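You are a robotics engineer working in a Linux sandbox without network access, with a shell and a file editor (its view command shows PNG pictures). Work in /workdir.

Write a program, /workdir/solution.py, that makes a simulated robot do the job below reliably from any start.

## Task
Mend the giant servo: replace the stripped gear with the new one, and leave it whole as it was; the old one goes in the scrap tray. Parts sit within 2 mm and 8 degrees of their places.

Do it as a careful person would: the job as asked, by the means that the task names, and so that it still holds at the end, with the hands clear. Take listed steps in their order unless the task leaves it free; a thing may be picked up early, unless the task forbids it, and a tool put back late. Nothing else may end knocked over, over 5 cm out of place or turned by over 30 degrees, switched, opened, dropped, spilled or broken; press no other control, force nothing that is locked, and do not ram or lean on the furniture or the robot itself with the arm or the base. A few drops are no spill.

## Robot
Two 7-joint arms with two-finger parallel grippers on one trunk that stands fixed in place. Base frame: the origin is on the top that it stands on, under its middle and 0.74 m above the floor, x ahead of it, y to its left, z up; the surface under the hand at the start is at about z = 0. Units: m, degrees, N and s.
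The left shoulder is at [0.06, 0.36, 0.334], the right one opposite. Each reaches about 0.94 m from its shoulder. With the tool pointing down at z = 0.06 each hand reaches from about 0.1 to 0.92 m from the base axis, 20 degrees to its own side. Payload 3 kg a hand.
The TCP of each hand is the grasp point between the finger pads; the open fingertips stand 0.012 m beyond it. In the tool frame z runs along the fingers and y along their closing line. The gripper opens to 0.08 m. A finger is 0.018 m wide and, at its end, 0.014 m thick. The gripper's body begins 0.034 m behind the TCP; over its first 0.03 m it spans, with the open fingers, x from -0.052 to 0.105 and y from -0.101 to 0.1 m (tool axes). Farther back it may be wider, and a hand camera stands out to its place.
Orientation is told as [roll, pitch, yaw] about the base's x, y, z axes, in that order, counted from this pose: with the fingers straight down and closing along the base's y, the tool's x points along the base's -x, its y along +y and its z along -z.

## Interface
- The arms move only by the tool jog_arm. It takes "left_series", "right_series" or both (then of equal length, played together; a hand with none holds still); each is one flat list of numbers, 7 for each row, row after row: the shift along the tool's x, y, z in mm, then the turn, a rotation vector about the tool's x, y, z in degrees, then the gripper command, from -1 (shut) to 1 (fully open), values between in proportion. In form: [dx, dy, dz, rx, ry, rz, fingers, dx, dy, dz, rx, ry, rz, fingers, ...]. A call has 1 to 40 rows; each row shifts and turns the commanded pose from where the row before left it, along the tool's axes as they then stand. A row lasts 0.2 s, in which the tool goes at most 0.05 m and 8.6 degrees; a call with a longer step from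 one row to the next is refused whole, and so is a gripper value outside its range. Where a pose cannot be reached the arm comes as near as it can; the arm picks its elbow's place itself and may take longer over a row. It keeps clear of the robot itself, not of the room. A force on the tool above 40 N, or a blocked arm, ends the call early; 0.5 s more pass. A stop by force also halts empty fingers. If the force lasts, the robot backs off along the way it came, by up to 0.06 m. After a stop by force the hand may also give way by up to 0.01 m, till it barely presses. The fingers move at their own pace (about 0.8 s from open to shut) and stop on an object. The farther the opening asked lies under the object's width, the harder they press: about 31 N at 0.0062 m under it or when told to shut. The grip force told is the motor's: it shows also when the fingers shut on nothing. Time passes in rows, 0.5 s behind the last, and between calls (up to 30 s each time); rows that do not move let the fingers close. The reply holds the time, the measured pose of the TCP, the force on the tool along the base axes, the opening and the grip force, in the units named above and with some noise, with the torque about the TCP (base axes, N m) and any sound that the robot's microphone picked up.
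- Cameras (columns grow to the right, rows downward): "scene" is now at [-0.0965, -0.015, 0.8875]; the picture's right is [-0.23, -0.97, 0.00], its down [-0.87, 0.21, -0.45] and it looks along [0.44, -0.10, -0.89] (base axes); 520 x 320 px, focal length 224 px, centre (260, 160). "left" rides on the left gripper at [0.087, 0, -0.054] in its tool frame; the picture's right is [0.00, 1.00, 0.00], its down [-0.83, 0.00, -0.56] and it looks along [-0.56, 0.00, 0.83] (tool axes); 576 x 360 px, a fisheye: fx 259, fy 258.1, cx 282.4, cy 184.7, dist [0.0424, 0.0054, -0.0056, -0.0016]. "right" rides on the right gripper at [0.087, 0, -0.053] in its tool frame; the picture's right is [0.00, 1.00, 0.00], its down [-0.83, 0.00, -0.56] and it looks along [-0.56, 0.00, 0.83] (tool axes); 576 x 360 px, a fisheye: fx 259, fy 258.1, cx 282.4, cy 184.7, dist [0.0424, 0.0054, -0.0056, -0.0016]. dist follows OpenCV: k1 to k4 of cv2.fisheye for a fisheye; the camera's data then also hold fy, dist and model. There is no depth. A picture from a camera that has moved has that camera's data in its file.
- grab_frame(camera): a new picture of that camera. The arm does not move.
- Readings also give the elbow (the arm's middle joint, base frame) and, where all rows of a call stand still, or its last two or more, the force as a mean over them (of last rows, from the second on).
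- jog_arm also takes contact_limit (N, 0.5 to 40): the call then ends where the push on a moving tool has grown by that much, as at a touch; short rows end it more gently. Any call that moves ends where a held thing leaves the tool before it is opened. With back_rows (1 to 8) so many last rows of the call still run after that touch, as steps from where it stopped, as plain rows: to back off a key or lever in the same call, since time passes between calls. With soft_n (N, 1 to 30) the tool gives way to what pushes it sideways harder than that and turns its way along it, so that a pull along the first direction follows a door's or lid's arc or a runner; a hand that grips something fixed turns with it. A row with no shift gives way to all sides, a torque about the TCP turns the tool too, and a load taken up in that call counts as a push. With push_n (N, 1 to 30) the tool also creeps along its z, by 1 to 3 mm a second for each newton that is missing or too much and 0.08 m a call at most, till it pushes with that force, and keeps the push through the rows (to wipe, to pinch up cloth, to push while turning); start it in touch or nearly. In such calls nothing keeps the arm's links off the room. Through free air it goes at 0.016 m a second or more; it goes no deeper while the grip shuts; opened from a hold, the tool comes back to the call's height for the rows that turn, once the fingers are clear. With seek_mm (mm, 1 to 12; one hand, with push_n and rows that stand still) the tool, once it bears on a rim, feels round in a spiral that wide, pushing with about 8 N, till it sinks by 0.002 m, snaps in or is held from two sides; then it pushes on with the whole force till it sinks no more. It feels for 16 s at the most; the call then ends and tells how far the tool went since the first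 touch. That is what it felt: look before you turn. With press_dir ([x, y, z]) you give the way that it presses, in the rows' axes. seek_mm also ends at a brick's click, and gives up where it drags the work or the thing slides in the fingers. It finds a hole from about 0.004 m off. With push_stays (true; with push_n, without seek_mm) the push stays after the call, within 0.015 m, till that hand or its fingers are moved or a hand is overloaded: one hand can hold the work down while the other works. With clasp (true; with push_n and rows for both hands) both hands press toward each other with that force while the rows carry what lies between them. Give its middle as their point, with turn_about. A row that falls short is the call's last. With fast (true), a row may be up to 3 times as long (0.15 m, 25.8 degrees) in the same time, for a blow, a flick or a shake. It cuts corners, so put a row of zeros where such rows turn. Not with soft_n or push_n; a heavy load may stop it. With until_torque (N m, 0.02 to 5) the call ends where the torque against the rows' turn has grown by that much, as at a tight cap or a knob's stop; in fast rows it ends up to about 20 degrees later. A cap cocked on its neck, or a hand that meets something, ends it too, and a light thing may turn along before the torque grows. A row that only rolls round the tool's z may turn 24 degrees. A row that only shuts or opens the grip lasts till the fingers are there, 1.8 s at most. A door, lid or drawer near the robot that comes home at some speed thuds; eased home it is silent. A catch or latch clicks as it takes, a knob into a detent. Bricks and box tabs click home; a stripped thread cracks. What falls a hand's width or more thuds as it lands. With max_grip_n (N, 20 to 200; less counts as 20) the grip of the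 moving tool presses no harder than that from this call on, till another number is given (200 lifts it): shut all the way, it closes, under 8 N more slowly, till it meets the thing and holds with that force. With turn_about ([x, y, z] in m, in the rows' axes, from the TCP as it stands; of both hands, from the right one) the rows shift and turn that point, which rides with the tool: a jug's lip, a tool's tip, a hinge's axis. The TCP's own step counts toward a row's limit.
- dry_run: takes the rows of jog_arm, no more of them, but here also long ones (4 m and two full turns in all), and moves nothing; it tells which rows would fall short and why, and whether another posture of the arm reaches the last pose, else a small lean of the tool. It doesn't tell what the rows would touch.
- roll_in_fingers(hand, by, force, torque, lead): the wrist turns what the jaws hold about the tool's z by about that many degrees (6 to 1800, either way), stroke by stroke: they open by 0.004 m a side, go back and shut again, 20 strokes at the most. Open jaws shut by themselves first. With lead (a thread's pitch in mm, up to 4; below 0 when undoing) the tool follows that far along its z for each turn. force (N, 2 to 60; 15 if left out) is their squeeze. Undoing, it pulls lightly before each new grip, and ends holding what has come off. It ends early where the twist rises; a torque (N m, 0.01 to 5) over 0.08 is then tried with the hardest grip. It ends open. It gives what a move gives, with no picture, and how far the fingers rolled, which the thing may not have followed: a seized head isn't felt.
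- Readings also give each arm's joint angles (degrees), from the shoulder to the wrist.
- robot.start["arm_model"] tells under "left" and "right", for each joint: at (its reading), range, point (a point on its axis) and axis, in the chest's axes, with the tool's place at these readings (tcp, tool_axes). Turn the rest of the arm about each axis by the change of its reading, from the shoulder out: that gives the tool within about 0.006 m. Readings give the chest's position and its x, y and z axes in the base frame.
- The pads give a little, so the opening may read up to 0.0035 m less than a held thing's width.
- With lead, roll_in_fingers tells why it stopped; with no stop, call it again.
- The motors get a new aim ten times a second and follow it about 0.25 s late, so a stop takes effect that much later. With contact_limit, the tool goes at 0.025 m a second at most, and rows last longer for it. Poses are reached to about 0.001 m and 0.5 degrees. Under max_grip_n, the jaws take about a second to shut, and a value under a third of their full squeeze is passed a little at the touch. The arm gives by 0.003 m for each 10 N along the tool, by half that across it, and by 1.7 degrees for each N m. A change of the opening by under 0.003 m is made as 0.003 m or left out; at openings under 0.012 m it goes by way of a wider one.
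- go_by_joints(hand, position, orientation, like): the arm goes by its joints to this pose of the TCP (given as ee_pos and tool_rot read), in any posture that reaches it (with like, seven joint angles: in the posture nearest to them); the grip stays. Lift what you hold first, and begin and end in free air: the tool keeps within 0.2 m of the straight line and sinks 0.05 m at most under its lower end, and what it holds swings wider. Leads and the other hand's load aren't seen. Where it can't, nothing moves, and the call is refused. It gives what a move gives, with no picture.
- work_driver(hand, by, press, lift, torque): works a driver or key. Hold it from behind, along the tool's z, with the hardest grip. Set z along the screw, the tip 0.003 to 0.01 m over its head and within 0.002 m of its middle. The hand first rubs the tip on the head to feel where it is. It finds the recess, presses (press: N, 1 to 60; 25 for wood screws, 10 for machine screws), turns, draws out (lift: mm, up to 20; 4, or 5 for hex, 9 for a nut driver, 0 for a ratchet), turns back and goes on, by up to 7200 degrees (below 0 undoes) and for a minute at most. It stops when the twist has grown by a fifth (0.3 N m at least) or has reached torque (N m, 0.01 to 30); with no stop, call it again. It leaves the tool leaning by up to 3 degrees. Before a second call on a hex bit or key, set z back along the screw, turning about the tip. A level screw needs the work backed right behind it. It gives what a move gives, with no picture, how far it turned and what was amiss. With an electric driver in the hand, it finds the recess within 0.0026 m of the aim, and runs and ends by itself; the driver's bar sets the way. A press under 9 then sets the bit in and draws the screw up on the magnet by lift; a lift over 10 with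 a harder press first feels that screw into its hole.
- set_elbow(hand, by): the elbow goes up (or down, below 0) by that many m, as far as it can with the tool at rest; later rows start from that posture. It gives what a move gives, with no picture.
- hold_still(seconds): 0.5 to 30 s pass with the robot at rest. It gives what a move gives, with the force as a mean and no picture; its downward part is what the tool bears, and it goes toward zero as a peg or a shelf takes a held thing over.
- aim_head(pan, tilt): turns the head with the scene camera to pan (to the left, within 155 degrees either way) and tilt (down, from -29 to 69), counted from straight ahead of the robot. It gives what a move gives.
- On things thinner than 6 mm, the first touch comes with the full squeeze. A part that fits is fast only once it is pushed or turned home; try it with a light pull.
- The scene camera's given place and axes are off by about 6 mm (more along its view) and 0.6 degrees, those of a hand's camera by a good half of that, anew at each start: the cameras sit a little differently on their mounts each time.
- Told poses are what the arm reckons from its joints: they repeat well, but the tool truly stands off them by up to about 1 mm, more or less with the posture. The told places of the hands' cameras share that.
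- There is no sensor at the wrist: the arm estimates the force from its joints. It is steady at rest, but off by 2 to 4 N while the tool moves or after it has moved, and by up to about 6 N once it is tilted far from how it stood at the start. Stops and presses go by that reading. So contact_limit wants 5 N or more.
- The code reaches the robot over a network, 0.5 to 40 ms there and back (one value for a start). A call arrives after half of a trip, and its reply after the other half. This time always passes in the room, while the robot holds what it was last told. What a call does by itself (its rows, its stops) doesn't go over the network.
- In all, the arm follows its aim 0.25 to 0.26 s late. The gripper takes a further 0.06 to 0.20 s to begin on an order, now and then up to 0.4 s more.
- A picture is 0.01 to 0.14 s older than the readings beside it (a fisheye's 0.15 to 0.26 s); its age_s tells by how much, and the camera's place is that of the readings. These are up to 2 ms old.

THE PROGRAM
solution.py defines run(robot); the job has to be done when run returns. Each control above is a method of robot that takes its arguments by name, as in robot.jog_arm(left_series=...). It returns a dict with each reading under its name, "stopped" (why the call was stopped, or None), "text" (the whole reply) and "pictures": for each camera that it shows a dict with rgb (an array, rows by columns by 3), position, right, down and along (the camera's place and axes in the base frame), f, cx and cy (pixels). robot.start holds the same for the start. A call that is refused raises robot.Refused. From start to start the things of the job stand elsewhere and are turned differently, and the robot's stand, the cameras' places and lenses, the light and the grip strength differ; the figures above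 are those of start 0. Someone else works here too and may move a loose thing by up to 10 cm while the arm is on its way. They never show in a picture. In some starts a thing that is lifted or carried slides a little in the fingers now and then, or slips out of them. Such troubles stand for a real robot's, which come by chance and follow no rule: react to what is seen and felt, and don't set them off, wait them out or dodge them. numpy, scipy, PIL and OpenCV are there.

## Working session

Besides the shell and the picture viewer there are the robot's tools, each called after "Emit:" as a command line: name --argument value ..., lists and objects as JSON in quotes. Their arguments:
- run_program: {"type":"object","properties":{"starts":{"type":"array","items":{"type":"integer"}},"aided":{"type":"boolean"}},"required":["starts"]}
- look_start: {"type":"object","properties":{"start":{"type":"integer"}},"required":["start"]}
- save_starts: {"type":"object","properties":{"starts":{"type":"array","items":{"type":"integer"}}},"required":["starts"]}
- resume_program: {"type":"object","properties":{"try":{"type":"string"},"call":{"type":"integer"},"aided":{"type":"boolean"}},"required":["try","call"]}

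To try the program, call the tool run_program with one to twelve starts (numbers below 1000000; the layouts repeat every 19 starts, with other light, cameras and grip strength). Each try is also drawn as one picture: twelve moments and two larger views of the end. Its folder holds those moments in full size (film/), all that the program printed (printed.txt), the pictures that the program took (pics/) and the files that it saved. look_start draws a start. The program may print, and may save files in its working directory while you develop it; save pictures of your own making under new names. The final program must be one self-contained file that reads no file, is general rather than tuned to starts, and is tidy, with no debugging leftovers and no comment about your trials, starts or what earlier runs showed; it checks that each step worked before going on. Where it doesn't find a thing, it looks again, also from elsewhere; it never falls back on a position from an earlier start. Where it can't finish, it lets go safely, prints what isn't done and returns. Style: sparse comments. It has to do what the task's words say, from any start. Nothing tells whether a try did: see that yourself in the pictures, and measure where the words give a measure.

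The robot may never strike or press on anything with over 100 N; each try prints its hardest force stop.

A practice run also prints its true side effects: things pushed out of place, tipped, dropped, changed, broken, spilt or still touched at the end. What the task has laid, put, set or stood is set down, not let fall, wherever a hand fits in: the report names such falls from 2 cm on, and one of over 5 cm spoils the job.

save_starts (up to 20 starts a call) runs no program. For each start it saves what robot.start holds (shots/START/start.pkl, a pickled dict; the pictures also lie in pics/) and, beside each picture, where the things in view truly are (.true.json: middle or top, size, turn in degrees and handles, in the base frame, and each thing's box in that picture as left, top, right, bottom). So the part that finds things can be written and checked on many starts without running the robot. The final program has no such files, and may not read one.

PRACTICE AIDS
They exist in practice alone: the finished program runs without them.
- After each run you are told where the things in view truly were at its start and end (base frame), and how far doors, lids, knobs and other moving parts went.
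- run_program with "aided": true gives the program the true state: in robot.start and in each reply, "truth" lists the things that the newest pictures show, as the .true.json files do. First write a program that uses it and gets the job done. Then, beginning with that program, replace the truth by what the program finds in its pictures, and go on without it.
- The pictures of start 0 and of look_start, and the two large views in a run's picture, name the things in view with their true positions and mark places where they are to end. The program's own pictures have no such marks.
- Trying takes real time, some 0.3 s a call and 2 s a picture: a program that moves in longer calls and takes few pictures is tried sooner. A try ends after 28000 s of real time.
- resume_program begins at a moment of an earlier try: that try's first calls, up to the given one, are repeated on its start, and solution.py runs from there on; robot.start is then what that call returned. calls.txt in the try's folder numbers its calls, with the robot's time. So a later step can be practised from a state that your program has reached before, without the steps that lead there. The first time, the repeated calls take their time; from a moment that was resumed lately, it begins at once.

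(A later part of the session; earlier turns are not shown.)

```bash
cd /workdir; for s in 6 9; do grep "survey\|trouble\|X\[.*stopped\|X\[.*reach\|X\[.*lean\| D \|Error\|SLIP\|END" runs/024_start$s/dev.txt | cut -c1-190; grep " view" runs/024_start$s/dev.txt | sed 's/.*\] \[/[/' | tail -4; done
```

```text
[16] survey new gear [255. -40.  30. -90.   0.]
[107] survey output gear [355.  12.  26. -90.   0.]
[121] survey gear cover [355. 202.  29. -90.   0.]
      D right hand would fall short: row 5, 6, 7 (row 5: the arm is stretched; short by 0.012 m and 19.0 degrees; no clear posture reaches the last 
      D right hand would fall short: row 4, 5, 6, 7 (row 4: the arm is stretched; short by 0.003 m and 3.0 degrees; no clear posture reaches the las
      D right hand would fall short: row 4, 5, 6, 7 (row 4: the arm is stretched; short by 0.005 m and 5.0 degrees; no clear posture reaches the las
      D right hand would fall short: row 5, 6, 7 (row 5: the arm is stretched; short by 0.002 m and 6.0 degrees; no clear posture reaches the last p
      D right hand would fall short: row 5, 6, 7 (row 5: the arm is stretched; short by 0.006 m and 11.0 degrees; no clear posture reaches the last 
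      D right hand would fall short: row 5, 6, 7 (row 5: the arm is stretched; short by 0.008 m and 14.0 degrees; no clear posture reaches the last 
      D right hand would fall short: row 5, 6, 7 (row 5: the arm is stretched; short by 0.01 m and 17.0 degrees; no clear posture reaches the last p
      D right hand would fall short: row 5, 6, 7 (row 5: the arm is stretched; short by 0.015 m and 17.0 degrees; no clear posture reaches the last 
      D right hand would fall short: row 5, 6, 7 (row 5: the arm is stretched; short by 0.013 m and 14.0 degrees; no clear posture reaches the last 
      D right hand would fall short: row 5, 6, 7 (row 5: the arm is stretched; short by 0.002 m and 3.0 degrees; no clear posture reaches the last p
      X[155] t=203.0 ['right hand out of reach, approached as far as the arm can: row 15 (row 15: the arm is stretched; short by 0.002 m and 4.0 degrees)']
      X[156] t=203.7 ['right hand out of reach, approached as far as the arm can: row 1 (row 1: the arm is stretched; short by 0.002 m and 5.0 degrees)']
trouble a place is out of reach
      X[158] t=207.5 ['right hand out of reach, approached as far as the arm can: row 12 (row 12: the arm would meet the other arm; short by 0.008 m and 0.0 degrees)']
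[161] survey gear cover [348. 207.  29. -32.   0.]
[193] survey output gear [ 358. -119.   28.   52.  120.]
[240] survey servo wheel [355.  12.  22. 179. 180.]
[269] survey brass gear [ 355. -108.   46.  -86.   19.]
[312] survey stripped gear [355. -38.  20. 179. 180.]
END t=469 calls=324 {'new gear': [255, -40, 30, -90.0, 0], 'gear cover': [348, 207, 29, -32.0, 0], 'servo wheel': [355, 12, 22, 179.0, 180], 'giant servo leaflet': [575, 85, 133, -83.0, 0], 
[11.8, 6.0, 34.4, 149.6, -7.7, 25.5, 95.3]
[3.4, 6.8, 42.4, 149.4, -10.3, 26.0, 7.5]
[-12.2, 9.6, 56.8, 149.2, -18.7, 26.7, -76.4]
[-30.2, 20.3, 72.2, 147.3, -38.7, 32.3, -152.3]
[16] survey new gear [255. -40.  30. -90.   0.]
[111] survey output gear [287.  -2.  26. -90.   0.]
[125] survey gear cover [347. 197.  29. -90.   0.]
      D right hand would fall short: row 5, 6, 7 (row 5: the arm is stretched; short by 0.01 m and 10.0 degrees; no clear posture reaches the last p
      D right hand would fall short: row 5, 6, 7 (row 5: the arm is stretched; short by 0.008 m and 8.0 degrees; no clear posture reaches the last p
      D right hand would fall short: row 5, 6, 7 (row 5: the arm is stretched; short by 0.012 m and 12.0 degrees; no clear posture reaches the last 
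      D right hand would fall short: row 5, 6, 7 (row 5: the arm is stretched; short by 0.006 m and 6.0 degrees; no clear posture reaches the last p
      D right hand would fall short: row 5, 6, 7 (row 5: the arm is stretched; short by 0.003 m and 3.0 degrees; no clear posture reaches the last p
      D right hand would fall short: row 6, 7 (row 6: the arm is stretched; short by 0.014 m and 12.0 degrees; no clear posture reaches the last pos
      D right hand would fall short: row 5, 6, 7 (row 5: the arm is stretched; short by 0.014 m and 14.0 degrees; no clear posture reaches the last 
      D right hand would fall short: row 4, 5, 6, 7 (row 4: the arm is stretched; short by 0.004 m and 3.0 degrees; no clear posture reaches the las
      D right hand would fall short: row 5, 6, 7 (row 5: the arm is stretched; short by 0.007 m and 6.0 degrees; no clear posture reaches the last p
      D right hand would fall short: row 4, 5, 6, 7 (row 4: the arm is stretched; short by 0.006 m and 5.0 degrees; no clear posture reaches the las
      X[159] t=205.1 ['right hand out of reach, approached as far as the arm can: row 10 (row 10: the arm is stretched; short by 0.0 m and 7.0 degrees)']
      X[160] t=206.8 ['right hand out of reach, approached as far as the arm can: row 5 (row 5: the arm is stretched; short by 0.003 m and 0.0 degrees)']
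[165] survey gear cover [352. 172.  29. -84.   0.]
      D right hand would fall short: row 6, 7 (row 6: the arm is stretched; short by 0.022 m and 8.0 degrees; no clear posture reaches the last pose
      D right hand would fall short: row 6, 7 (row 6: the arm is stretched; short by 0.027 m and 9.0 degrees; no clear posture reaches the last pose
[196] survey output gear [ 347. -109.   28.   67.  119.]
      D right hand would fall short: row 6, 7 (row 6: the arm is stretched; short by 0.022 m and 8.0 degrees; no clear posture reaches the last pose
      D right hand would fall short: row 6, 7 (row 6: the arm is stretched; short by 0.029 m and 10.0 degrees; no clear posture reaches the last pos
      D right hand would fall short: row 6, 7 (row 6: the arm is stretched; short by 0.029 m and 11.0 degrees; no clear posture reaches the last pos
      D right hand would fall short: row 5, 6, 7 (row 5: the arm is stretched; short by 0.003 m and 1.0 degrees; no clear posture reaches the last p
      D right hand would fall short: row 5, 6, 7 (row 5: the arm is stretched; short by 0.015 m and 5.0 degrees; no clear posture reaches the last p
[232] survey servo wheel [ 344. -154.   26. -101.    0.]
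      X[255] t=337.5 ['the right forearm leant on something, up to 64 N', 'hardest press of base, trunk or arm so far: 64 N', 'stopped in row 15 (right hand): the arm was blocked (forearm on
trouble stopped in row 15 (right hand): the arm was blocked (forearm on something outside); the commanded pose is now the measured one
      X[256] t=338.8 ['the right forearm leant on something, up to 18 N', 'heard: thud', 'hardest press of base, trunk or arm so far: 64 N']
[258] survey brass gear [ 470.   58.    5. -169.    0.]
      D right hand would fall short: row 4, 5, 6, 7 (row 4: the arm is stretched; short by 0.007 m and 6.0 degrees; no clear posture reaches the las
      D right hand would fall short: row 4, 5, 6, 7 (row 4: the arm is stretched; short by 0.006 m and 5.0 degrees; no clear posture reaches the las
      D right hand would fall short: row 5, 6, 7 (row 5: the arm is stretched; short by 0.019 m and 14.0 degrees; no clear posture reaches the last 
      D right hand would fall short: row 5, 6, 7 (row 5: the arm is stretched; short by 0.017 m and 12.0 degrees; no clear posture reaches the last 
      D right hand would fall short: row 5, 6, 7 (row 5: the arm is stretched; short by 0.012 m and 8.0 degrees; no clear posture reaches the last p
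      D right hand would fall short: row 4, 5, 6, 7 (row 4: the arm is stretched; short by 0.009 m and 8.0 degrees; no clear posture reaches the las
      D right hand would fall short: row 4, 5, 6, 7 (row 4: the arm is stretched; short by 0.016 m and 11.0 degrees; no clear posture reaches the la
      D right hand would fall short: row 4, 5, 6, 7 (row 4: the arm is stretched; short by 0.014 m and 9.0 degrees; no clear posture reaches the las
      D right hand would fall short: row 4, 5, 6, 7 (row 4: the arm is stretched; short by 0.012 m and 8.0 degrees; no clear posture reaches the las
      D right hand would fall short: row 4, 5, 6, 7 (row 4: the arm is stretched; short by 0.01 m and 6.0 degrees; no clear posture reaches the last
      X[292] t=371.9 ['right hand out of reach, approached as far as the arm can: row 8 (row 8: the arm is stretched; short by 0.004 m and 7.0 degrees)', 'hardest press of base, trunk or arm
      X[293] t=372.6 ['right hand out of reach, approached as far as the arm can: row 1 (row 1: the arm is stretched; short by 0.003 m and 7.0 degrees)', 'hardest press of base, trunk or arm
trouble a place is out of reach
[297] survey stripped gear [286. 220.  20. -89.   0.]
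END t=394 calls=309 {'new gear': [255, -40, 30, -90.0, 0], 'gear cover': [352, 172, 29, -84.0, 0], 'servo wheel': [344, -154, 26, -101.0, 0], 'giant servo leaflet': [585, 213, 133, -82.0, 0]
[76.8, 28.9, -8.4, 111.2, 6.5, 40.4, 85.8]
[60.3, 28.9, 8.8, 110.9, -6.4, 40.8, 4.3]
[45.7, 31.2, 24.3, 110.5, -18.6, 42.3, -77.9]
[31.5, 36.4, 39.9, 109.5, -32.1, 45.9, -159.7]
```

```bash
cd /workdir; ls; ls dev; ls runs | tail -50; wc -l dev/*.py; cat dev/a_vision.py
```

```text
__pycache__
dev
pics
runs
shots
solution.py
start0
a_vision.py
b_hand.py
base.py
c_job.py
cal0.npy
cal0.py
cal1.py
ev.py
geo.py
ins.py
kin.py
lat.py
mk.sh
mkx.sh
mont.py
mpk.py
off.py
sh.py
t1.py
t2.py
t3.py
t4.py
t5.py
t6.py
v2
vis.py
wrap.py
x1.py
x2.py
002_start0
003_start0
004_start0
005_start0
006_start0
007_start0
008_start0
009_start0
010_start0
011_start0
012_start0
013_start0
013_start1
013_start3
014_start3
015_start3
016_start1
016_start13
016_start15
016_start19
016_start2
016_start3
016_start4
016_start5
016_start6
016_start7
016_start8
016_start9
017_start1
018_start1
019_start2
020_start1
020_start3
021_start1
022_start1
023_start1
024_start6
024_start9
  295 dev/a_vision.py
  148 dev/b_hand.py
   52 dev/base.py
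  422 dev/c_job.py
   28 dev/cal0.py
   38 dev/cal1.py
   26 dev/ev.py
   40 dev/geo.py
    9 dev/ins.py
   21 dev/kin.py
   15 dev/lat.py
   19 dev/mont.py
   14 dev/mpk.py
   25 dev/off.py
    6 dev/sh.py
   14 dev/t1.py
   23 dev/t2.py
   15 dev/t3.py
    8 dev/t4.py
    9 dev/t5.py
   19 dev/t6.py
   92 dev/vis.py
  110 dev/wrap.py
   22 dev/x1.py
   48 dev/x2.py
 1518 total
"""Mends the giant servo.

Lengths are in mm and angles in degrees. A pose is (x, y, z, yaw, pitch, roll) in the base frame.
"""
import cv2
import numpy as np
from scipy.optimize import least_squares, minimize
from scipy.spatial.transform import Rotation

MAT = 15.0
PIN_GAP = 18.9
UP = np.array([0.0, 0.0, 1.0])


def pose_at(x, y, z, yaw=0.0, pitch=0.0, roll=0.0):
    return np.array([x, y, z, yaw, pitch, roll], float)


def turning(pose):
    return Rotation.from_euler("xyz", pose[:2:-1], degrees=True).as_matrix()


def place(pose, points):
    return np.asarray(points, float) @ turning(pose).T + pose[:3]


def unplace(pose, points):
    return (np.asarray(points, float) - pose[:3]) @ turning(pose)


def shifted(pose, along=0.0, across=0.0, z=None, turn=0.0, lean=0.0):
    """A pose moved over the table in the axes of its own yaw."""
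    x, y, own = place(pose_at(*pose[:4]), [along, across, 0.0])
    return pose_at(x, y, own if z is None else z, pose[3] + turn, lean)


def apart(a, b):
    return np.linalg.norm(a[..., :2] - b[:2], axis=-1)


def bearing(way):
    return np.degrees(np.arctan2(way[1], way[0]))


def wrapped(angle):
    return (angle + 180) % 360 - 180


def grid(half_x, half_y, step, z=0.0):
    nx, ny = round(half_x / step), round(half_y / step)
    x, y = np.meshgrid(np.arange(-nx, nx + 1) * step, np.arange(-ny, ny + 1) * step)
    return np.stack([x, y, np.full(x.shape, float(z))], -1)


class View:
    """A picture with its camera; mount corrects the camera's told place and axes."""

    def __init__(self, picture, mount=np.zeros(6)):
        self.rgb = np.asarray(picture["rgb"], np.float32)
        u, _, vt = np.linalg.svd(np.array([picture[k] for k in ("right", "down", "along")]).T)
        self.told = 1000 * np.array(picture["position"]), u @ vt
        self.focal = np.array([picture["f"], picture.get("fy", picture["f"])])
        self.centre = np.array([picture["cx"], picture["cy"]])
        self.bend = picture["dist"] if picture.get("model") == "fisheye" else None
        self.remount(mount)

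    def remount(self, mount):
        eye, axes = self.told
        self.eye = eye + axes @ mount[:3]
        self.axes = axes @ Rotation.from_rotvec(mount[3:], degrees=True).as_matrix()

    def project(self, points):
        q = (points - self.eye) @ self.axes
        if self.bend is None:
            return self.centre + self.focal * q[..., :2] / np.maximum(q[..., 2:], 1.0)
        r = np.linalg.norm(q[..., :2], axis=-1, keepdims=True) + 1e-9
        a = np.minimum(np.arctan2(r, q[..., 2:]), 1.6)
        a = a * np.polyval([*self.bend[::-1], 1.0], a * a)
        return self.centre + self.focal * q[..., :2] * a / r

    def pixels(self, uv, image=None):
        uv = uv.astype(np.float32)
        image = self.rgb if image is None else image
        return cv2.remap(image, uv[..., 0], uv[..., 1], cv2.INTER_CUBIC)

    def at(self, points, image=None):
        return self.pixels(self.project(points), image)


def ramp(value, low, high):
    return np.clip((value - low) / (high - low), 0, 1)


def contrast(a, b):
    return (a - b) / (np.abs(a + b) + 12)


def red(c):
    r, g, b = np.moveaxis(c, -1, 0)
    return ramp(contrast(r, g + np.maximum(g - b, 0)), 0.1, 0.28)


def blue(c):
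    r, g, b = np.moveaxis(c, -1, 0)
    glare = ramp(b, 235, 250) * ramp(g - r, 5, 25)
    return np.maximum(ramp(contrast(b, r), 0.1, 0.3), glare)


def disc_mean(image, radius):
    n = int(np.ceil(radius))
    kernel = (np.linalg.norm(grid(n, n, 1), axis=-1) <= radius).astype(np.float32)
    return cv2.filter2D(image.astype(np.float32), -1, kernel / kernel.sum())


def peak(score):
    return np.unravel_index(np.argmax(score), score.shape)


def spot_servo(view):
    """Rough pose of the shut servo: a red disc on a blue block, amid the dark mat."""
    points = grid(300, 500, 2, 105) + [350, 0, 0]
    rgb = view.at(points)
    is_red, is_blue = red(rgb), blue(rgb)
    score = disc_mean(is_red, 7) * (1 - ramp(disc_mean(is_red, 25), 0.15, 0.3))
    score *= ramp(disc_mean(is_blue, 28), 0, 0.08)
    best = peak(score / (disc_mean(rgb.mean(2), 45) + 20) ** 2)
    if score[best] < 0.2:
        return None
    reach = np.linalg.norm(points - points[best], axis=-1)
    wheel = np.average(points, (0, 1), is_red * (reach < 24))
    cover = np.average(points, (0, 1), is_blue * (reach < 65) * reach)
    return shifted(pose_at(*wheel[:2], 0, bearing(cover - wheel)), PIN_GAP)


def drum(radius, low, high, along=0.0):
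    """Outline of an upright cylinder as seen from an eye: points and their directions."""
    a = np.linspace(0, 2 * np.pi, 60, endpoint=False)
    out = np.stack([np.cos(a), np.sin(a), 0 * a], 1)

    def outline(eye):
        points = out * radius + [along, 0, high]
        points[np.sum((eye - points) * out, 1) > 0, 2] = low
        return points, np.cross(UP, out)

    return outline


def block(half_x, half_y, low, high):
    corners = np.array([[1, -1], [1, 1], [-1, 1], [-1, -1]]) * [half_x, half_y]
    normals = np.array([[1, 0], [0, 1], [-1, 0], [0, -1]])

    def outline(eye):
        levels = np.where(np.sum((eye[:2] - corners) * normals, 1) > 0, low, high)
        loop = np.array([[*corners[(i + k) % 4], levels[i]] for i in range(4) for k in (0, 1)])
        points, ways = [], []
        for a, b in zip(loop, np.roll(loop, -1, 0)):
            length = np.linalg.norm(b - a)
            for s in np.arange(2, length - 1.9, 2.5):
                points.append(a + (b - a) * s / length)
                ways.append((b - a) / length)
        return np.array(points), np.array(ways)

    return outline


def find_edges(view, points, ways, colour, reach):
    """Where the colour really ends near each outline point: pixel, normal and trust."""
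    uv = view.project(points)
    way = view.project(points + 0.1 * ways) - uv
    way /= np.linalg.norm(way, axis=1, keepdims=True) + 1e-12
    normal = way[:, ::-1] * [-1, 1]
    steps = np.arange(-reach - 2.5, reach + 2.6, 0.5)
    line = uv[:, None] + steps[:, None] * normal[:, None]
    profile = sum(view.pixels(line + k * way[:, None]) for k in (-1, 0, 1)) / 3
    slope = np.linalg.norm(profile[:, 2:] - profile[:, :-2], axis=2)[:, 3:-3]
    light = (profile[:, 8:] + profile[:, :-8]).mean(2) / 2
    tint = colour(profile)
    merit = ramp(slope / (light + 20), 0, 0.25) ** 0.5 * ramp(tint[:, :-8] - tint[:, 8:], 0, 1)
    crest = (slope[:, 1:-1] >= slope[:, :-2]) & (slope[:, 1:-1] > slope[:, 2:])
    steps = steps[5:-5]
    merit = merit[:, 1:-1] * crest * np.exp(-0.8 * (steps / reach) ** 2)
    i, k = np.arange(len(uv)), merit.argmax(1)
    a, b, c = slope[i, k], slope[i, k + 1], slope[i, k + 2]
    offset = steps[k] + 0.25 * np.clip((a - c) / np.minimum(a - 2 * b + c, -1e-6), -1, 1)
    inside = np.all((uv > 4) & (uv < np.array(view.rgb.shape[1::-1]) - 5), 1)
    return uv + offset[:, None] * normal, normal, ramp(merit[i, k], 0.05, 0.4) * inside


def fit_outlines(views, shapes, pose, reaches, calibrate=False):
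    """Fits x, y, yaw (and the camera's mount); also gives the share of the outline met."""
    prior = np.array([50, 50, 20, 3, 3, 5, 0.5, 0.5, 0.5][: 9 if calibrate else 3])
    x = np.zeros(len(prior))

    def moved(x):
        if calibrate:
            for view in views:
                view.remount(x[3:])
        return pose + pose_at(x[0], x[1], 0, x[2])

    def misses(x):
        now = moved(x)
        return np.concatenate([np.sum((view.project(place(now, own)) - uv) * normal, 1)
                               for view, own, uv, normal, _ in found])

    for reach in reaches:
        now, found = moved(x), []
        for view in views:
            for outline, colour in shapes:
                own, ways = outline(unplace(now, view.eye))
                edges = find_edges(view, place(now, own), ways @ turning(now).T, colour, reach)
                found.append((view, own, *edges))
        trust = np.concatenate([entry[-1] for entry in found])
        x = least_squares(lambda x: np.r_[misses(x) * trust, 0.5 * x / prior], x,
                          loss="cauchy", f_scale=reach / 6).x
    return moved(x), np.mean((np.abs(misses(x)) < 1.2) & (trust > 0.3)), x[3:]


def find_teeth(view, pose, height, reach):
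    """Middle of a gear's ring of 40 teeth near the pose, and how strongly it shows."""
    step, radius = 0.2, 14.2
    ring = grid(radius + 1.5, radius + 1.5, step)
    band = np.exp(-0.5 * ((np.linalg.norm(ring, axis=-1) - radius) / 0.35) ** 2)
    wave = band / band.sum() * np.exp(40j * np.arctan2(ring[..., 1], ring[..., 0]))
    half = reach + radius + 1.5
    image = np.log(view.at(place(pose, grid(half, half, step, height))).mean(2).clip(0) + 8)
    score = np.hypot(*(cv2.matchTemplate(image, part.astype(np.float32), cv2.TM_CCORR)
                       for part in (wave.real, wave.imag)))
    row, col = peak(score)
    middle = (len(score) - 1) / 2
    return shifted(pose, (col - middle) * step, (row - middle) * step), score.max() / score.mean()


def detail(view):
    grey = np.log(view.rgb.mean(2) + 10)
    return cv2.GaussianBlur(grey, (0, 0), 1.0) - cv2.GaussianBlur(grey, (0, 0), 4.0)


class Landmark:
    """How the servo's plate edges and near bracket look, to follow it once it is open."""

    def __init__(self, view, pose):
        plate = grid(69, 44, 1, 27).reshape(-1, 3)
        rim = ((np.abs(plate[:, 1]) > 35) | (plate[:, 0] < -60)) & (plate[:, 0] < 30)
        bracket = grid(4.5, 12, 0.5, 58).reshape(-1, 3) - [43.5, 0, 0]
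        self.points = np.vstack([plate[rim], bracket])[None]
        self.looks = view.at(place(pose, self.points), detail(view))[0]

    def follow(self, view, pose):
        image = detail(view)

        def looks(x):
            return view.at(place(pose + pose_at(x[0], x[1], 0, x[2]), self.points), image)[0]

        x = max(([dx, dy, turn] for dx in range(-5, 6) for dy in range(-5, 6)
                 for turn in (-3, -1.5, 0, 1.5, 3)), key=lambda x: looks(x) @ self.looks)
        x = np.array(x, float)
        for _ in range(6):
            slopes = np.array([looks(x + d) - looks(x - d) for d in 0.3 * np.eye(3)]).T / 0.6
            x += np.linalg.lstsq(slopes, self.looks - looks(x), rcond=None)[0].clip(-1, 1)
        return pose + pose_at(x[0], x[1], 0, x[2]), np.corrcoef(looks(x), self.looks)[0, 1]


def spot_box(view, near, reach, half, turns, allowed=None):
    """The level rectangle whose four sides all show best: its pose and their strength."""
    step, found = 1.5, []
    nx, ny = (round(h / step) for h in half)
    for turn in turns:
        pose = shifted(near, turn=turn)
        points = place(pose, grid(reach + half[0], reach + half[1], step))
        image = np.log(view.at(points).clip(0) + 15)
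        sides = []
        for axis, size in ((0, (2 * nx - 3, 1)), (1, (1, 2 * ny - 3))):
            slope = cv2.blur(np.gradient(image, axis=axis).clip(-0.06, 0.06), size)
            sides.append(cv2.GaussianBlur(np.abs(slope).mean(2) / 0.06, (0, 0), 1.0))
        dy, dx = sides
        score = (dx[ny:-ny, :-2 * nx] * dx[ny:-ny, 2 * nx:]
                 * dy[:-2 * ny, nx:-nx] * dy[2 * ny:, nx:-nx]) ** 0.25
        middles = points[ny:-ny, nx:-nx]
        if allowed:
            score *= allowed(middles)
        found.append((pose_at(*middles[peak(score)], pose[3]), score.max()))
    return max(found, key=lambda entry: entry[1])


def cylinder(radius, low, high):
    a = np.linspace(0, 2 * np.pi, 20, endpoint=False)
    return np.array([[radius * np.cos(b), radius * np.sin(b), z] for z in (low, high) for b in a])


def cuboid(half_x, half_y, high):
    return np.array([[x, y, z] for x in np.linspace(-half_x, half_x, 7)
                     for y in (-half_y, half_y) for z in (0, high)])


steel = yellow = brown = white = None
```

```bash
cd /workdir; cat dev/b_hand.py
```

```text
class Trouble(Exception):
    """The step did not work; looking again and repeating it may help."""


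def tool_axes(aim):
    return turning(aim) @ np.diag([-1.0, 1.0, -1.0])


class Hand:
    """One arm. Its camera trails the tool, so yaw is also the way the camera faces."""

    def __init__(self, robot, side):
        self.robot, self.side = robot, side
        self.shoulder = np.array([60.0, 360.0 if side == "left" else -360.0])
        self.mount = np.zeros(6)
        self.load = np.zeros((0, 3))
        self.opening = 80.0
        self.heard = ""
        self.aim = np.zeros(6)
        self.read(robot.start)
        self.aim = self.at.copy()

    def hull(self):
        """Points on the underside of the fingers, their load, the body and the wrist."""
        gap = min(self.opening or self.width, 80) / 2
        slabs = [grid(9, gap + 14, 4.5, -12), grid(9, gap + 26, 9, 10), grid(24, 102, 8, 34),
                 grid(80, 32, 8, 40) - [28, 0, 0], grid(60, 60, 20, 130), grid(60, 60, 20, 250)]
        return np.vstack([slab.reshape(-1, 3) for slab in slabs] + [self.load])

    def easy_yaw(self, aim):
        """The yaw at which the last joint is in the middle of its range."""
        return bearing(aim[:2] - self.shoulder) - 45 * np.sign(self.shoulder[1])

    def cramp(self, aim):
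        """How much too near its shoulder, or too far twisted, the wrist would be."""
        twist = abs(wrapped(aim[3] - self.easy_yaw(aim)))
        return max(312 - apart(place(aim, 210 * UP), self.shoulder), 0) + max(twist - 155, 0)

    def wound(self, aim):
        easy = self.easy_yaw(aim)
        return pose_at(*aim[:3], easy + wrapped(aim[3] - easy), *aim[4:])

    def read(self, reply):
        turn = np.array(reply[self.side + "_tool_rot"][::-1], float)
        turn[0] += 360 * round((self.aim[3] - turn[0]) / 360)
        self.at = np.r_[1000 * np.array(reply[self.side + "_ee_pos"]), turn]
        self.width = 1000 * reply[self.side + "_gripper_width"]
        self.force = np.array(reply[self.side + "_wrist_force"])
        self.stopped = reply.get("stopped")
        self.heard += "".join(s for s in reply.get("text", "").split("\n") if "heard" in s)

    def series(self, aims):
        rows = []
        for last, aim in zip([self.aim, *aims], aims):
            axes = tool_axes(last)
            turn = Rotation.from_matrix(axes.T @ tool_axes(aim)).as_rotvec(degrees=True)
            rows += [*(axes.T @ (aim[:3] - last[:3])), *turn, min(self.opening / 40 - 1, 1)]
        return {self.side + "_series": [float(v) for v in rows]}

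    def reaches(self, goal):
        goal = self.wound(goal)
        above = pose_at(*goal[:2], max(goal[2], self.aim[2], 120), *goal[3:])
        aims = [*np.linspace(self.aim, above, 7)[1:], goal]
        return "fall short" not in self.robot.dry_run(**self.series(aims))["text"]

    def choose(self, aims, cost):
        """The cheapest aim that the arm gets to."""
        ranked = sorted(aims, key=cost)
        return next(filter(self.reaches, ranked[:10]), ranked[0])

    def jog(self, aims, **options):
        """Plays one row for each aim; False if the call was stopped."""
        for first in range(0, len(aims), 40):
            some = aims[first:first + 40]
            reply = self.robot.jog_arm(**self.series(some), **options)
            self.aim = some[-1].copy()
            self.read(reply)
            if self.stopped:
                if "as much as was asked" in self.stopped:
                    self.aim[2] = self.at[2]
                else:
                    self.aim = self.at.copy()
                return False
        return True

    def path(self, goals, pace):
        aims, last = [], self.aim
        for goal in goals:
            way = goal - last
            count = int(np.ceil(max(np.linalg.norm(way[:3]) / pace, np.abs(way[3:]).sum() / 8.4)))
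            if count:
                aims += [last + way * k / count for k in range(1, count + 1)] + [goal]
            last = goal
        return aims or [last]

    def go(self, *goals, pace=25):
        for goals in (goals, goals[-1:]):
            aims = self.path(goals, pace)
            if not self.jog(aims + aims[-1:]):
                raise Trouble(self.stopped)
            if np.linalg.norm(self.at[:3] - self.aim[:3]) < 4:
                return
            self.aim = self.at.copy()
        raise Trouble("a place is out of reach")

    def settle(self, goal, axes=(1, 1, 1)):
        """Nudges the aim till the reading is at the goal."""
        for _ in range(3):
            miss = (goal[:3] - self.at[:3]) * axes
            if not 0.4 < np.linalg.norm(miss) < 4:
                break
            self.jog([self.aim + pose_at(*miss)])

    def lower(self, z, limit, pace=2.0):
        """Goes straight down; True if it touches something on the way."""
        goal = pose_at(*self.aim[:2], z, *self.aim[3:])
        return not self.jog(self.path([goal], pace), contact_limit=limit)

    def rise(self, z, pace=8):
        if z > self.aim[2]:
            self.jog(self.path([pose_at(*self.aim[:2], z, *self.aim[3:])], pace))

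    def seek(self):
        down = [float(v) for v in -tool_axes(self.aim)[2]]
        self.jog([self.aim] * 2, push_n=8, seek_mm=5, press_dir=down)
        self.aim = self.at.copy()

    def open(self, width):
        """Moves the fingers, from a little higher if they drag on something."""
        self.opening = width
        for _ in range(3):
            if self.jog([self.aim], max_grip_n=60):
                break
            self.rise(self.aim[2] + 1)

    def withdraw(self):
        """Goes up and to its own side, into a posture with the elbow on top."""
        rest = pose_at(470, 60 + self.shoulder[1], 400)
        self.go(pose_at(*self.aim[:2], max(self.aim[2], 400), *self.aim[3:]), rest, pace=45)
        self.read(self.robot.go_by_joints(hand=self.side, position=list(rest[:3] / 1000),
                                          orientation=[0, 0, 0], like=[0, -24, 0, 133, 0, 70, 0]))
        self.aim = self.at.copy()

    def look(self):
        picture = self.robot.grab_frame(camera=self.side)["pictures"][self.side]
        return View(picture, self.mount)
```

```bash
cd /workdir; cat dev/c_job.py
```

```text
class Part:
    """A part of the servo. Its pose is that of the middle of its underside; None if lost."""

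    def __init__(self, name, seat, solids, colour, width, grip, teeth=None, outline=None):
        self.name, self.seat, self.solids, self.colour = name, seat, solids, colour
        self.width, self.grip, self.teeth, self.outline = width, grip, teeth, outline
        self.points = np.vstack(solids)
        self.height = self.points[:, 2].max()
        self.round = width < 33
        self.seated = self.snapped = True
        self.pose = self.last_seen = self.hold = None


def gear(name, seat, colour, disc=5.0, hub=5.8, height=10.0):
    solids = [cylinder(14.4, 0, disc), cylinder(hub, disc, height)]
    return Part(name, seat, solids, colour, 26.4, 13.2, teeth=disc)


SHUT = [(drum(15.85, 107.2, 113.0, -PIN_GAP), red), (block(36.6, 17.15, 69.4, 97.0), blue)]
PLATE, TRAY, BOARD = (65, 40), (34, 44), (120, 330)
LEANS = (0, 10, -10, 20, -20, 30)


def tilt(pose):
    return np.degrees(np.arccos(np.clip(turning(pose)[2, 2], -1, 1)))


class Job:
    def __init__(self, robot):
        self.robot = robot
        self.hand, self.helper = Hand(robot, "right"), Hand(robot, "left")
        self.wheel = Part("wheel", (-PIN_GAP, 101), [cylinder(8, 0, 6.2), cylinder(15.85, 6.2, 13)],
                          red, 30.8, 14, outline=drum(15.85, 6.2, 12.0))
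        self.cover = Part("cover", (0, 69), [cuboid(36.6, 17.15, 28)],
                          blue, 34.6, 18, outline=block(36.6, 17.15, 0.4, 28.0))
        self.output = gear("output gear", (-PIN_GAP, 85), steel, 6, 4.5, 22)
        self.brass = gear("brass gear", (0, 79), yellow)
        self.old = gear("stripped gear", (PIN_GAP, 74), brown)
        self.new = gear("new gear", (PIN_GAP, 74), white)
        self.new.seated = False
        self.parts = [self.wheel, self.cover, self.output, self.brass, self.old, self.new]
        self.board = self.servo = self.tray = self.peg = self.landmark = None

    def seat(self, part):
        return shifted(self.servo, part.seat[0], z=part.seat[1])

    def ground(self, points, margin, skip=None):
        """Height of what stands at these points, with a slope for all beyond the board."""
        x, y, _ = unplace(self.board, points).T
        height = np.clip(3 * np.maximum(x - BOARD[0] - 10, np.abs(y) - BOARD[1] - 30), 0, 280)
        top = max([91] + [part.seat[1] + part.height for part in self.parts if part.seated])
        blocks = [(self.servo, PLATE, 27), (self.servo, (49, 16), 58), (self.servo, (37, 18), top),
                  (self.tray, TRAY, 38), (self.peg, (6, 6), 40)]
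        for pose, half, top in blocks:
            if pose is not None:
                inside = (np.abs(unplace(pose, points)[:, :2]) < np.add(half, margin)).all(1)
                height = np.maximum(height, top * inside)
        for part in self.parts:
            if part.pose is not None and part is not skip and not part.seated:
                own = place(part.pose, part.points)
                inside = apart(points, own.mean(0)) < (16 if part.round else 40) + margin
                height = np.maximum(height, own[:, 2].max() * inside)
        return height

    def awkward(self, hand, aim, margin=4, skip=None):
        """Zero where the hand is within reach and clear of everything."""
        points = place(aim, hand.hull())
        return 20 * hand.cramp(aim) + np.clip(self.ground(points, margin, skip) - points[:, 2], 0, 30).sum()

    def travel(self, hand, goal, pace=25):
        """Goes to the goal, or as near above it as is safe, no higher than it has to."""
        hull = hand.hull()
        room = 22 if len(hand.load) and np.ptp(hand.load, axis=0).max() > 50 else 12

        def floor(aim):
            points = place(aim, hull)
            return aim[2] + room + np.max(np.maximum(self.ground(points, 5), MAT) - points[:, 2])

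        start, goal = hand.aim.copy(), hand.wound(goal)
        goal[2] = max(goal[2], floor(goal))
        count = int(np.abs(goal - start).max() / 7) + 2
        cruise = max(floor(aim) for aim in np.linspace(start, goal, count))
        corners = [pose_at(*aim[:2], max(aim[2], cruise), *aim[3:]) for aim in (start, goal)]
        hand.go(*corners, goal, pace=pace)

    def look_from(self, aim):
        """A picture from the aim, or from as near to it as the arm gets."""
        aim, hand = aim.copy(), self.hand
        aim[:2] = hand.shoulder + (aim[:2] - hand.shoulder) * max(312 / apart(aim, hand.shoulder), 1)
        self.travel(hand, aim, 40)
        return hand.look()

    def survey(self, ahead=0, aside=0):
        return self.look_from(shifted(self.board, ahead - 10, aside, z=320))

    def find_servo(self):
        hand = self.hand
        guess = spot_servo(View(self.robot.start["pictures"]["scene"]))
        for x, y in (330, 0), (330, 200), (380, -200), (450, 0), (330, 100):
            aim = pose_at(x, y, 330) if guess is None else pose_at(guess[0] + 30, guess[1], 330)
            hand.go(pose_at(*hand.aim[:2], max(hand.aim[2], 330), *hand.aim[3:]), aim, pace=45)
            view = hand.look()
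            guess = spot_servo(view)
            if guess is None:
                continue
            self.servo, strength = spot_box(view, shifted(guess, z=27), 24, PLATE, range(-36, 37, 3))
            self.servo[2] = 0
            self.board, _ = spot_box(view, pose_at(*guess[:2], MAT), 150, BOARD, range(-20, 21, 2))
            self.note("rough", guess, self.servo, strength, self.board, _)
            if strength < 0.5:
                guess = None
                continue
            stations = (-120, 25, 145), (0, -20, 145), (120, 25, 145), (0, 0, 200), (0, 30, 145)
            views = [self.look_from(shifted(shifted(self.servo, turn=turn), ahead, z=z))
                     for turn, ahead, z in stations]
            self.servo, met, mount = fit_outlines(views, SHUT, self.servo, (20, 14, 8, 4, 2.5, 2), True)
            self.note("servo", self.servo, met, mount)
            if met > 0.5:
                hand.mount, self.landmark = mount, Landmark(views[-1], self.servo)
                view.remount(mount)
                return view
        raise Trouble("the servo is not to be found")

    def check_servo(self):
        for _ in range(3):
            view = self.look_from(shifted(self.servo, 30, z=145))
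            pose, match = self.landmark.follow(view, self.servo)
            self.note("servo", pose, match)
            if match > 0.55:
                self.servo = pose
                return view
            plate = shifted(self.servo, z=27)
            self.servo = shifted(spot_box(self.survey(), plate, 120, PLATE, range(-60, 61, 3))[0], z=0)
        raise Trouble("the servo is not to be found")

    def spot_tray(self, view):
        def allowed(points):
            on_board = (np.abs(unplace(self.board, points)[..., :2]) < BOARD).all(-1)
            return on_board & (apart(points, self.servo) > 75)

        self.tray, _ = spot_box(view, shifted(self.board, z=37), 320, TRAY, range(-90, 90, 10), allowed)

    def check_tray(self):
        for aside in (0, -150, 150):
            view = self.look_from(pose_at(self.tray[0] + 50, self.tray[1], 150))
            self.tray, strength = spot_box(view, self.tray, 24, TRAY, range(-9, 10, 3))
            self.note("tray", self.tray, strength)
            if strength > 0.5:
                return view
            self.spot_tray(self.survey(0, aside))
        raise Trouble("the scrap tray is not to be found")

    def grip(self, part, aim, width=None):
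        hand, width = self.hand, width or part.width
        hand.opening = width + 15
        self.travel(hand, aim)
        hand.settle(aim, (1, 1, 0))
        hand.lower(aim[2], 10, 3)
        if hand.at[2] > aim[2] + 2.5:
            raise Trouble("something is in the way of the fingers")
        hand.settle(aim)
        hand.heard = ""
        hand.open(0)
        part.hold = unplace(hand.at, part.pose[:3]) * [1, 0, 1]
        hand.load = unplace(hand.at, place(part.pose, part.points))
        part.last_seen, part.pose = part.pose, None
        self.note("gripped", hand.at, part.hold, hand.width, hand.force)
        self.check_hold(part, width)

    def check_hold(self, part, width=None):
        if abs(self.hand.width - (width or part.width)) > 2.5:
            raise Trouble("the " + part.name + " is not in the fingers")

    def best_grip(self, part, point, yaws, cost=lambda aim: 0):
        """The aim that puts the pads at the point, with the most room and the least lean."""
        self.hand.opening = part.width + 15
        aims = [shifted(pose_at(*point, yaw), 9 * np.sin(np.radians(lean)), lean=lean)
                + pose_at(0, 0, abs(lean) / 10) for yaw in yaws for lean in LEANS]
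        return self.hand.choose(aims, lambda aim: self.awkward(self.hand, aim, skip=part) + cost(aim)
                                + abs(aim[4]) + abs(wrapped(aim[3] - self.servo[3])) / 20)

    def take_off(self, part):
        hand = self.hand
        self.check_servo()
        part.pose = self.seat(part)
        self.grip(part, shifted(part.pose, z=part.pose[2] + part.grip))
        part.twist = 0
        if part is self.cover:
            self.unsnap()
        part.seated = False
        hand.rise(hand.aim[2] + 16, 3)
        self.check_hold(part)

    def unsnap(self):
        """Rocks the cover under a pull too light to lift the servo."""
        hand = self.hand
        base = pose_at(*hand.aim[:2], hand.at[2], *hand.aim[3:])
        for k in range(12):
            pull = 2.5 + 0.15 * k
            hand.jog([base + pose_at(0, 0, pull, roll=(0, 2.5, -2.5)[k % 3])])
            self.note("rock", k, hand.at - base, hand.force, hand.heard)
            if "pop" in hand.heard or k % 3 == 0 and hand.at[2] - base[2] > 0.8 * pull:
                return hand.go(base + pose_at(0, 0, pull))
        hand.go(base)
        hand.open(50)
        raise Trouble("the cover does not come off")

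    def fetch(self, part, fresh):
        """Takes a part that lies the right way up, after a close look at it."""
        turns = range(0, 360, 15) if part.round else (0, 180)
        yaws = np.add(turns, self.servo[3] if part.round else part.pose[3])
        aim = self.best_grip(part, place(part.pose, part.grip * UP), yaws)
        view = self.look_from(shifted(aim, 62, z=part.pose[2] + 50))
        if part.outline:
            pose, met, _ = fit_outlines([view], [(part.outline, part.colour)], part.pose, (12, 6, 3, 2))
            seen = met > 0.4
        else:
            pose, met = find_teeth(view, part.pose, part.teeth, 8)
            seen = met > 9.5
        self.note("measured " + part.name, pose, met)
        if seen:
            change = pose - part.pose
            change[3] *= not part.round
            aim, part.pose = aim + change, part.pose + change
        elif not fresh:
            raise Trouble("the " + part.name + " is not where it was")
        part.twist = 0 if part.round else aim[3] - part.pose[3]
        self.grip(part, aim)
        self.hand.rise(aim[2] + 14, 3)
        self.check_hold(part)

    def set_down(self, hand, part, aim):
        self.travel(hand, aim)
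        holding = hand.width
        touched = hand.lower(aim[2] - 6, 7)
        self.note("down", touched, hand.at - aim, hand.width)
        if min(holding, hand.width) < 3:
            raise Trouble("the " + part.name + " is not in the fingers")
        hand.load = hand.load[:0]
        hand.open(hand.width + 10)
        resting = hand.at.copy()
        hand.rise(hand.aim[2] + 25)
        return resting

    def resting_aim(self, hand, spot, yaw, lean):
        aim = pose_at(*spot[:2], 0, yaw, lean)
        aim[2] = spot[2] - place(aim, hand.hull())[:, 2].min()
        return aim

    def lay_aside(self, hand, part, lean):
        """Sets what the hand holds on the nearest free spot of the board."""
        aims = [self.resting_aim(hand, shifted(self.board, ahead, aside), self.servo[3] + turn, lean)
                for ahead in (35, -25) for aside in range(-245, 246, 10) for turn in (0, 180)]
        aim = hand.choose(aims, lambda aim: 10 * self.awkward(hand, aim, 14) + apart(aim, hand.aim)
                          + abs(wrapped(aim[3] - hand.easy_yaw(aim))))
        return self.set_down(hand, part, aim)

    def park(self, part):
        at = self.lay_aside(self.hand, part, self.hand.aim[4])
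        part.pose = pose_at(*place(at, part.hold)[:2], MAT, at[3] - part.twist)

    def scrap(self, part):
        hand = self.hand
        aims = [self.resting_aim(hand, shifted(self.tray, z=19), self.tray[3] + turn, lean)
                for turn in (0, 180) for lean in LEANS]
        aim = hand.choose(aims, lambda aim: 20 * hand.cramp(aim) + abs(aim[4] - hand.aim[4]) + abs(wrapped(aim[3])) / 5)
        self.set_down(hand, part, aim)
        part.last_seen = pose_at(*aim[:2], 19)
        view = self.check_tray()
        pose, strength = find_teeth(view, part.last_seen, part.teeth, 12)
        self.note("scrapped", pose, strength)

    def fit(self, part):
        hand = self.hand
        seat = self.seat(part)
        aim = pose_at(*seat[:3], seat[3] + part.twist, hand.aim[4])
        aim[:3] -= turning(aim) @ part.hold
        self.travel(hand, aim)
        hand.settle(aim, (1, 1, 0))
        self.check_hold(part)
        hand.heard = ""
        hand.lower(aim[2] - 3, 8, 2.5)
        for _ in range(3):
            self.note("insert", 0, hand.at - aim, hand.force)
            self.check_hold(part)
            stalled = hand.at[2]
            if stalled < aim[2] + 2.5:
                break
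            hand.seek()
            if hand.at[2] > stalled - 1.5:
                break
        if part.outline:
            hand.lower(hand.at[2] - 14, 27, 1)
            self.note("press", hand.at - aim, hand.force, hand.heard)
        self.check_hold(part)
        if not ("snap" in hand.heard if part.outline else hand.at[2] < aim[2] + 4):
            raise Trouble("the " + part.name + " does not go on")
        hand.load = hand.load[:0]
        part.seated, part.last_seen = True, seat
        hand.open(part.width + 12)
        hand.rise(hand.aim[2] + 20)
        view = self.check_servo()
        part.pose = self.seat(part)
        if part.teeth:
            off = apart(find_teeth(view, part.pose, part.teeth, 8)[0], part.pose)
            self.note("seated", off)
            if off > 1.5:
                raise Trouble("the " + part.name + " is not on its seat")

    def hand_over(self, part):
        """Turns a part over by passing it to the other hand, which takes it by its top."""
        hand, helper = self.hand, self.helper
        depth = min(12, part.height - 1.5)
        yaws = np.add(range(0, 360, 15) if part.round else (0, 180), part.pose[3])
        aim = self.best_grip(part, place(part.pose, (depth - 12) * UP), yaws, lambda aim: 1e4 * abs(aim[4]))
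        self.grip(part, aim)
        hand.rise(aim[2] + 14, 3)
        self.travel(hand, pose_at(450, -120, 400))
        hand.go(pose_at(450, 50, 400, 0, 60, 90))
        self.check_hold(part)
        gap = (11.5 if part.round else 28) + 12 - depth
        meeting = pose_at(*hand.at[:3], 0, -30 if part.round else 60, -90) + pose_at(0, gap, 0)
        helper.opening = part.width + 16
        helper.go(pose_at(450, 300, 400), meeting + pose_at(0, 50, 0), pace=40)
        helper.settle(meeting, (1, 0, 1))
        helper.go(meeting, pace=6)
        helper.settle(meeting)
        self.note("meet", hand.at, helper.at, hand.force, helper.force)
        helper.open(0)
        self.note("both", hand.at, helper.at, hand.force, helper.force, hand.width, helper.width)
        if abs(helper.width - part.width) < 2.5:
            hand.load = hand.load[:0]
            helper.load = part.points - (11.5 if part.round else 28) * UP
            hand.open(part.width + 16)
        else:
            helper.open(80)
        helper.go(meeting + pose_at(0, 50, 0), pace=10)
        helper.go(pose_at(450, 300, 400))
        hand.go(pose_at(450, -120, 400), pace=40)
        hand.withdraw()
        if len(helper.load):
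            helper.go(pose_at(*self.board[:2], 300))
            part.last_seen = self.lay_aside(helper, part, 0)
        helper.withdraw()

    def tip_up(self, part):
        """Takes a part that lies aslant and lets it down as level as the hand can lean."""
        axes = turning(part.pose)
        if part.round:
            side, width, middle = np.cross(UP, axes[:, 2]), part.width, part.solids[part is self.wheel].mean(0)
        else:
            upright = abs(axes[2, 1]) < 0.7
            side, width, middle = axes[:, int(upright)], part.width if upright else 73, 14 * UP
        heights = place(part.pose, part.points)[:, 2]
        point = place(part.pose, middle)
        point[2] = max(heights.min() + 13.5, heights.max() - 20, point[2] + 5 * part.round)
        up = axes[:, 2] * (1 if tilt(part.pose) < 140 else -1)

        def level_lean(aim):
            ahead, _, high = up @ turning(pose_at(*aim[:4]))
            return aim[4] + np.degrees(np.arctan2(-ahead, high))

        yaw = bearing(side)
        aim = self.best_grip(part, point, (yaw - 90, yaw + 90),
                             lambda aim: 3 * max(level_lean(aim) - 75, -45 - level_lean(aim), 0))
        self.note("tip", aim, level_lean(aim))
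        self.grip(part, aim, width)
        self.hand.rise(aim[2] + 14, 3)
        part.last_seen = self.lay_aside(self.hand, part, np.clip(level_lean(aim), -20, 50))

    def let_go(self, part):
        """Frees the fingers, setting down what they still hold."""
        hand = self.hand
        if len(hand.load):
            part.last_seen = hand.at.copy()
            if hand.width > 3 and not part.seated:
                hand.rise(hand.aim[2] + 16, 3)
                try:
                    part.last_seen = self.lay_aside(hand, part, hand.aim[4])
                except Trouble:
                    part.last_seen = hand.at.copy()
        elif part.pose is not None:
            part.last_seen = part.pose
        hand.load = hand.load[:0]
        hand.open(max(hand.width + 10, 45))
        hand.rise(max(hand.aim[2] + 30, 130))
        part.pose, part.seated = None, False

    def bring(self, part, deliver):
        """Picks a part up and delivers it, looking for it anew after each mishap."""
        for _ in range(9):
            try:
                fresh = part.pose is None and not part.seated
                if fresh:
                    self.search(part)
                if part.seated:
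                    self.take_off(part)
                elif tilt(part.pose) < 7:
                    self.fetch(part, fresh)
                else:
                    (self.hand_over if tilt(part.pose) > 170 else self.tip_up)(part)
                    continue
                return deliver(part)
            except Trouble as trouble:
                self.note("SLIP", part.name, str(trouble), self.hand.at)
                self.let_go(part)
        raise Trouble("the " + part.name + " could not be brought to its place")

    def mend(self):
        self.helper.withdraw()
        view = self.find_servo()
        self.spot_tray(view)
        self.search(self.new)
        self.peg = self.new.pose.copy()
        for part in self.wheel, self.cover, self.output, self.brass:
            self.bring(part, self.park)
        self.check_tray()
        self.bring(self.old, self.scrap)
        for part in self.new, self.brass, self.output, self.cover, self.wheel:
            self.bring(part, self.fit)
```

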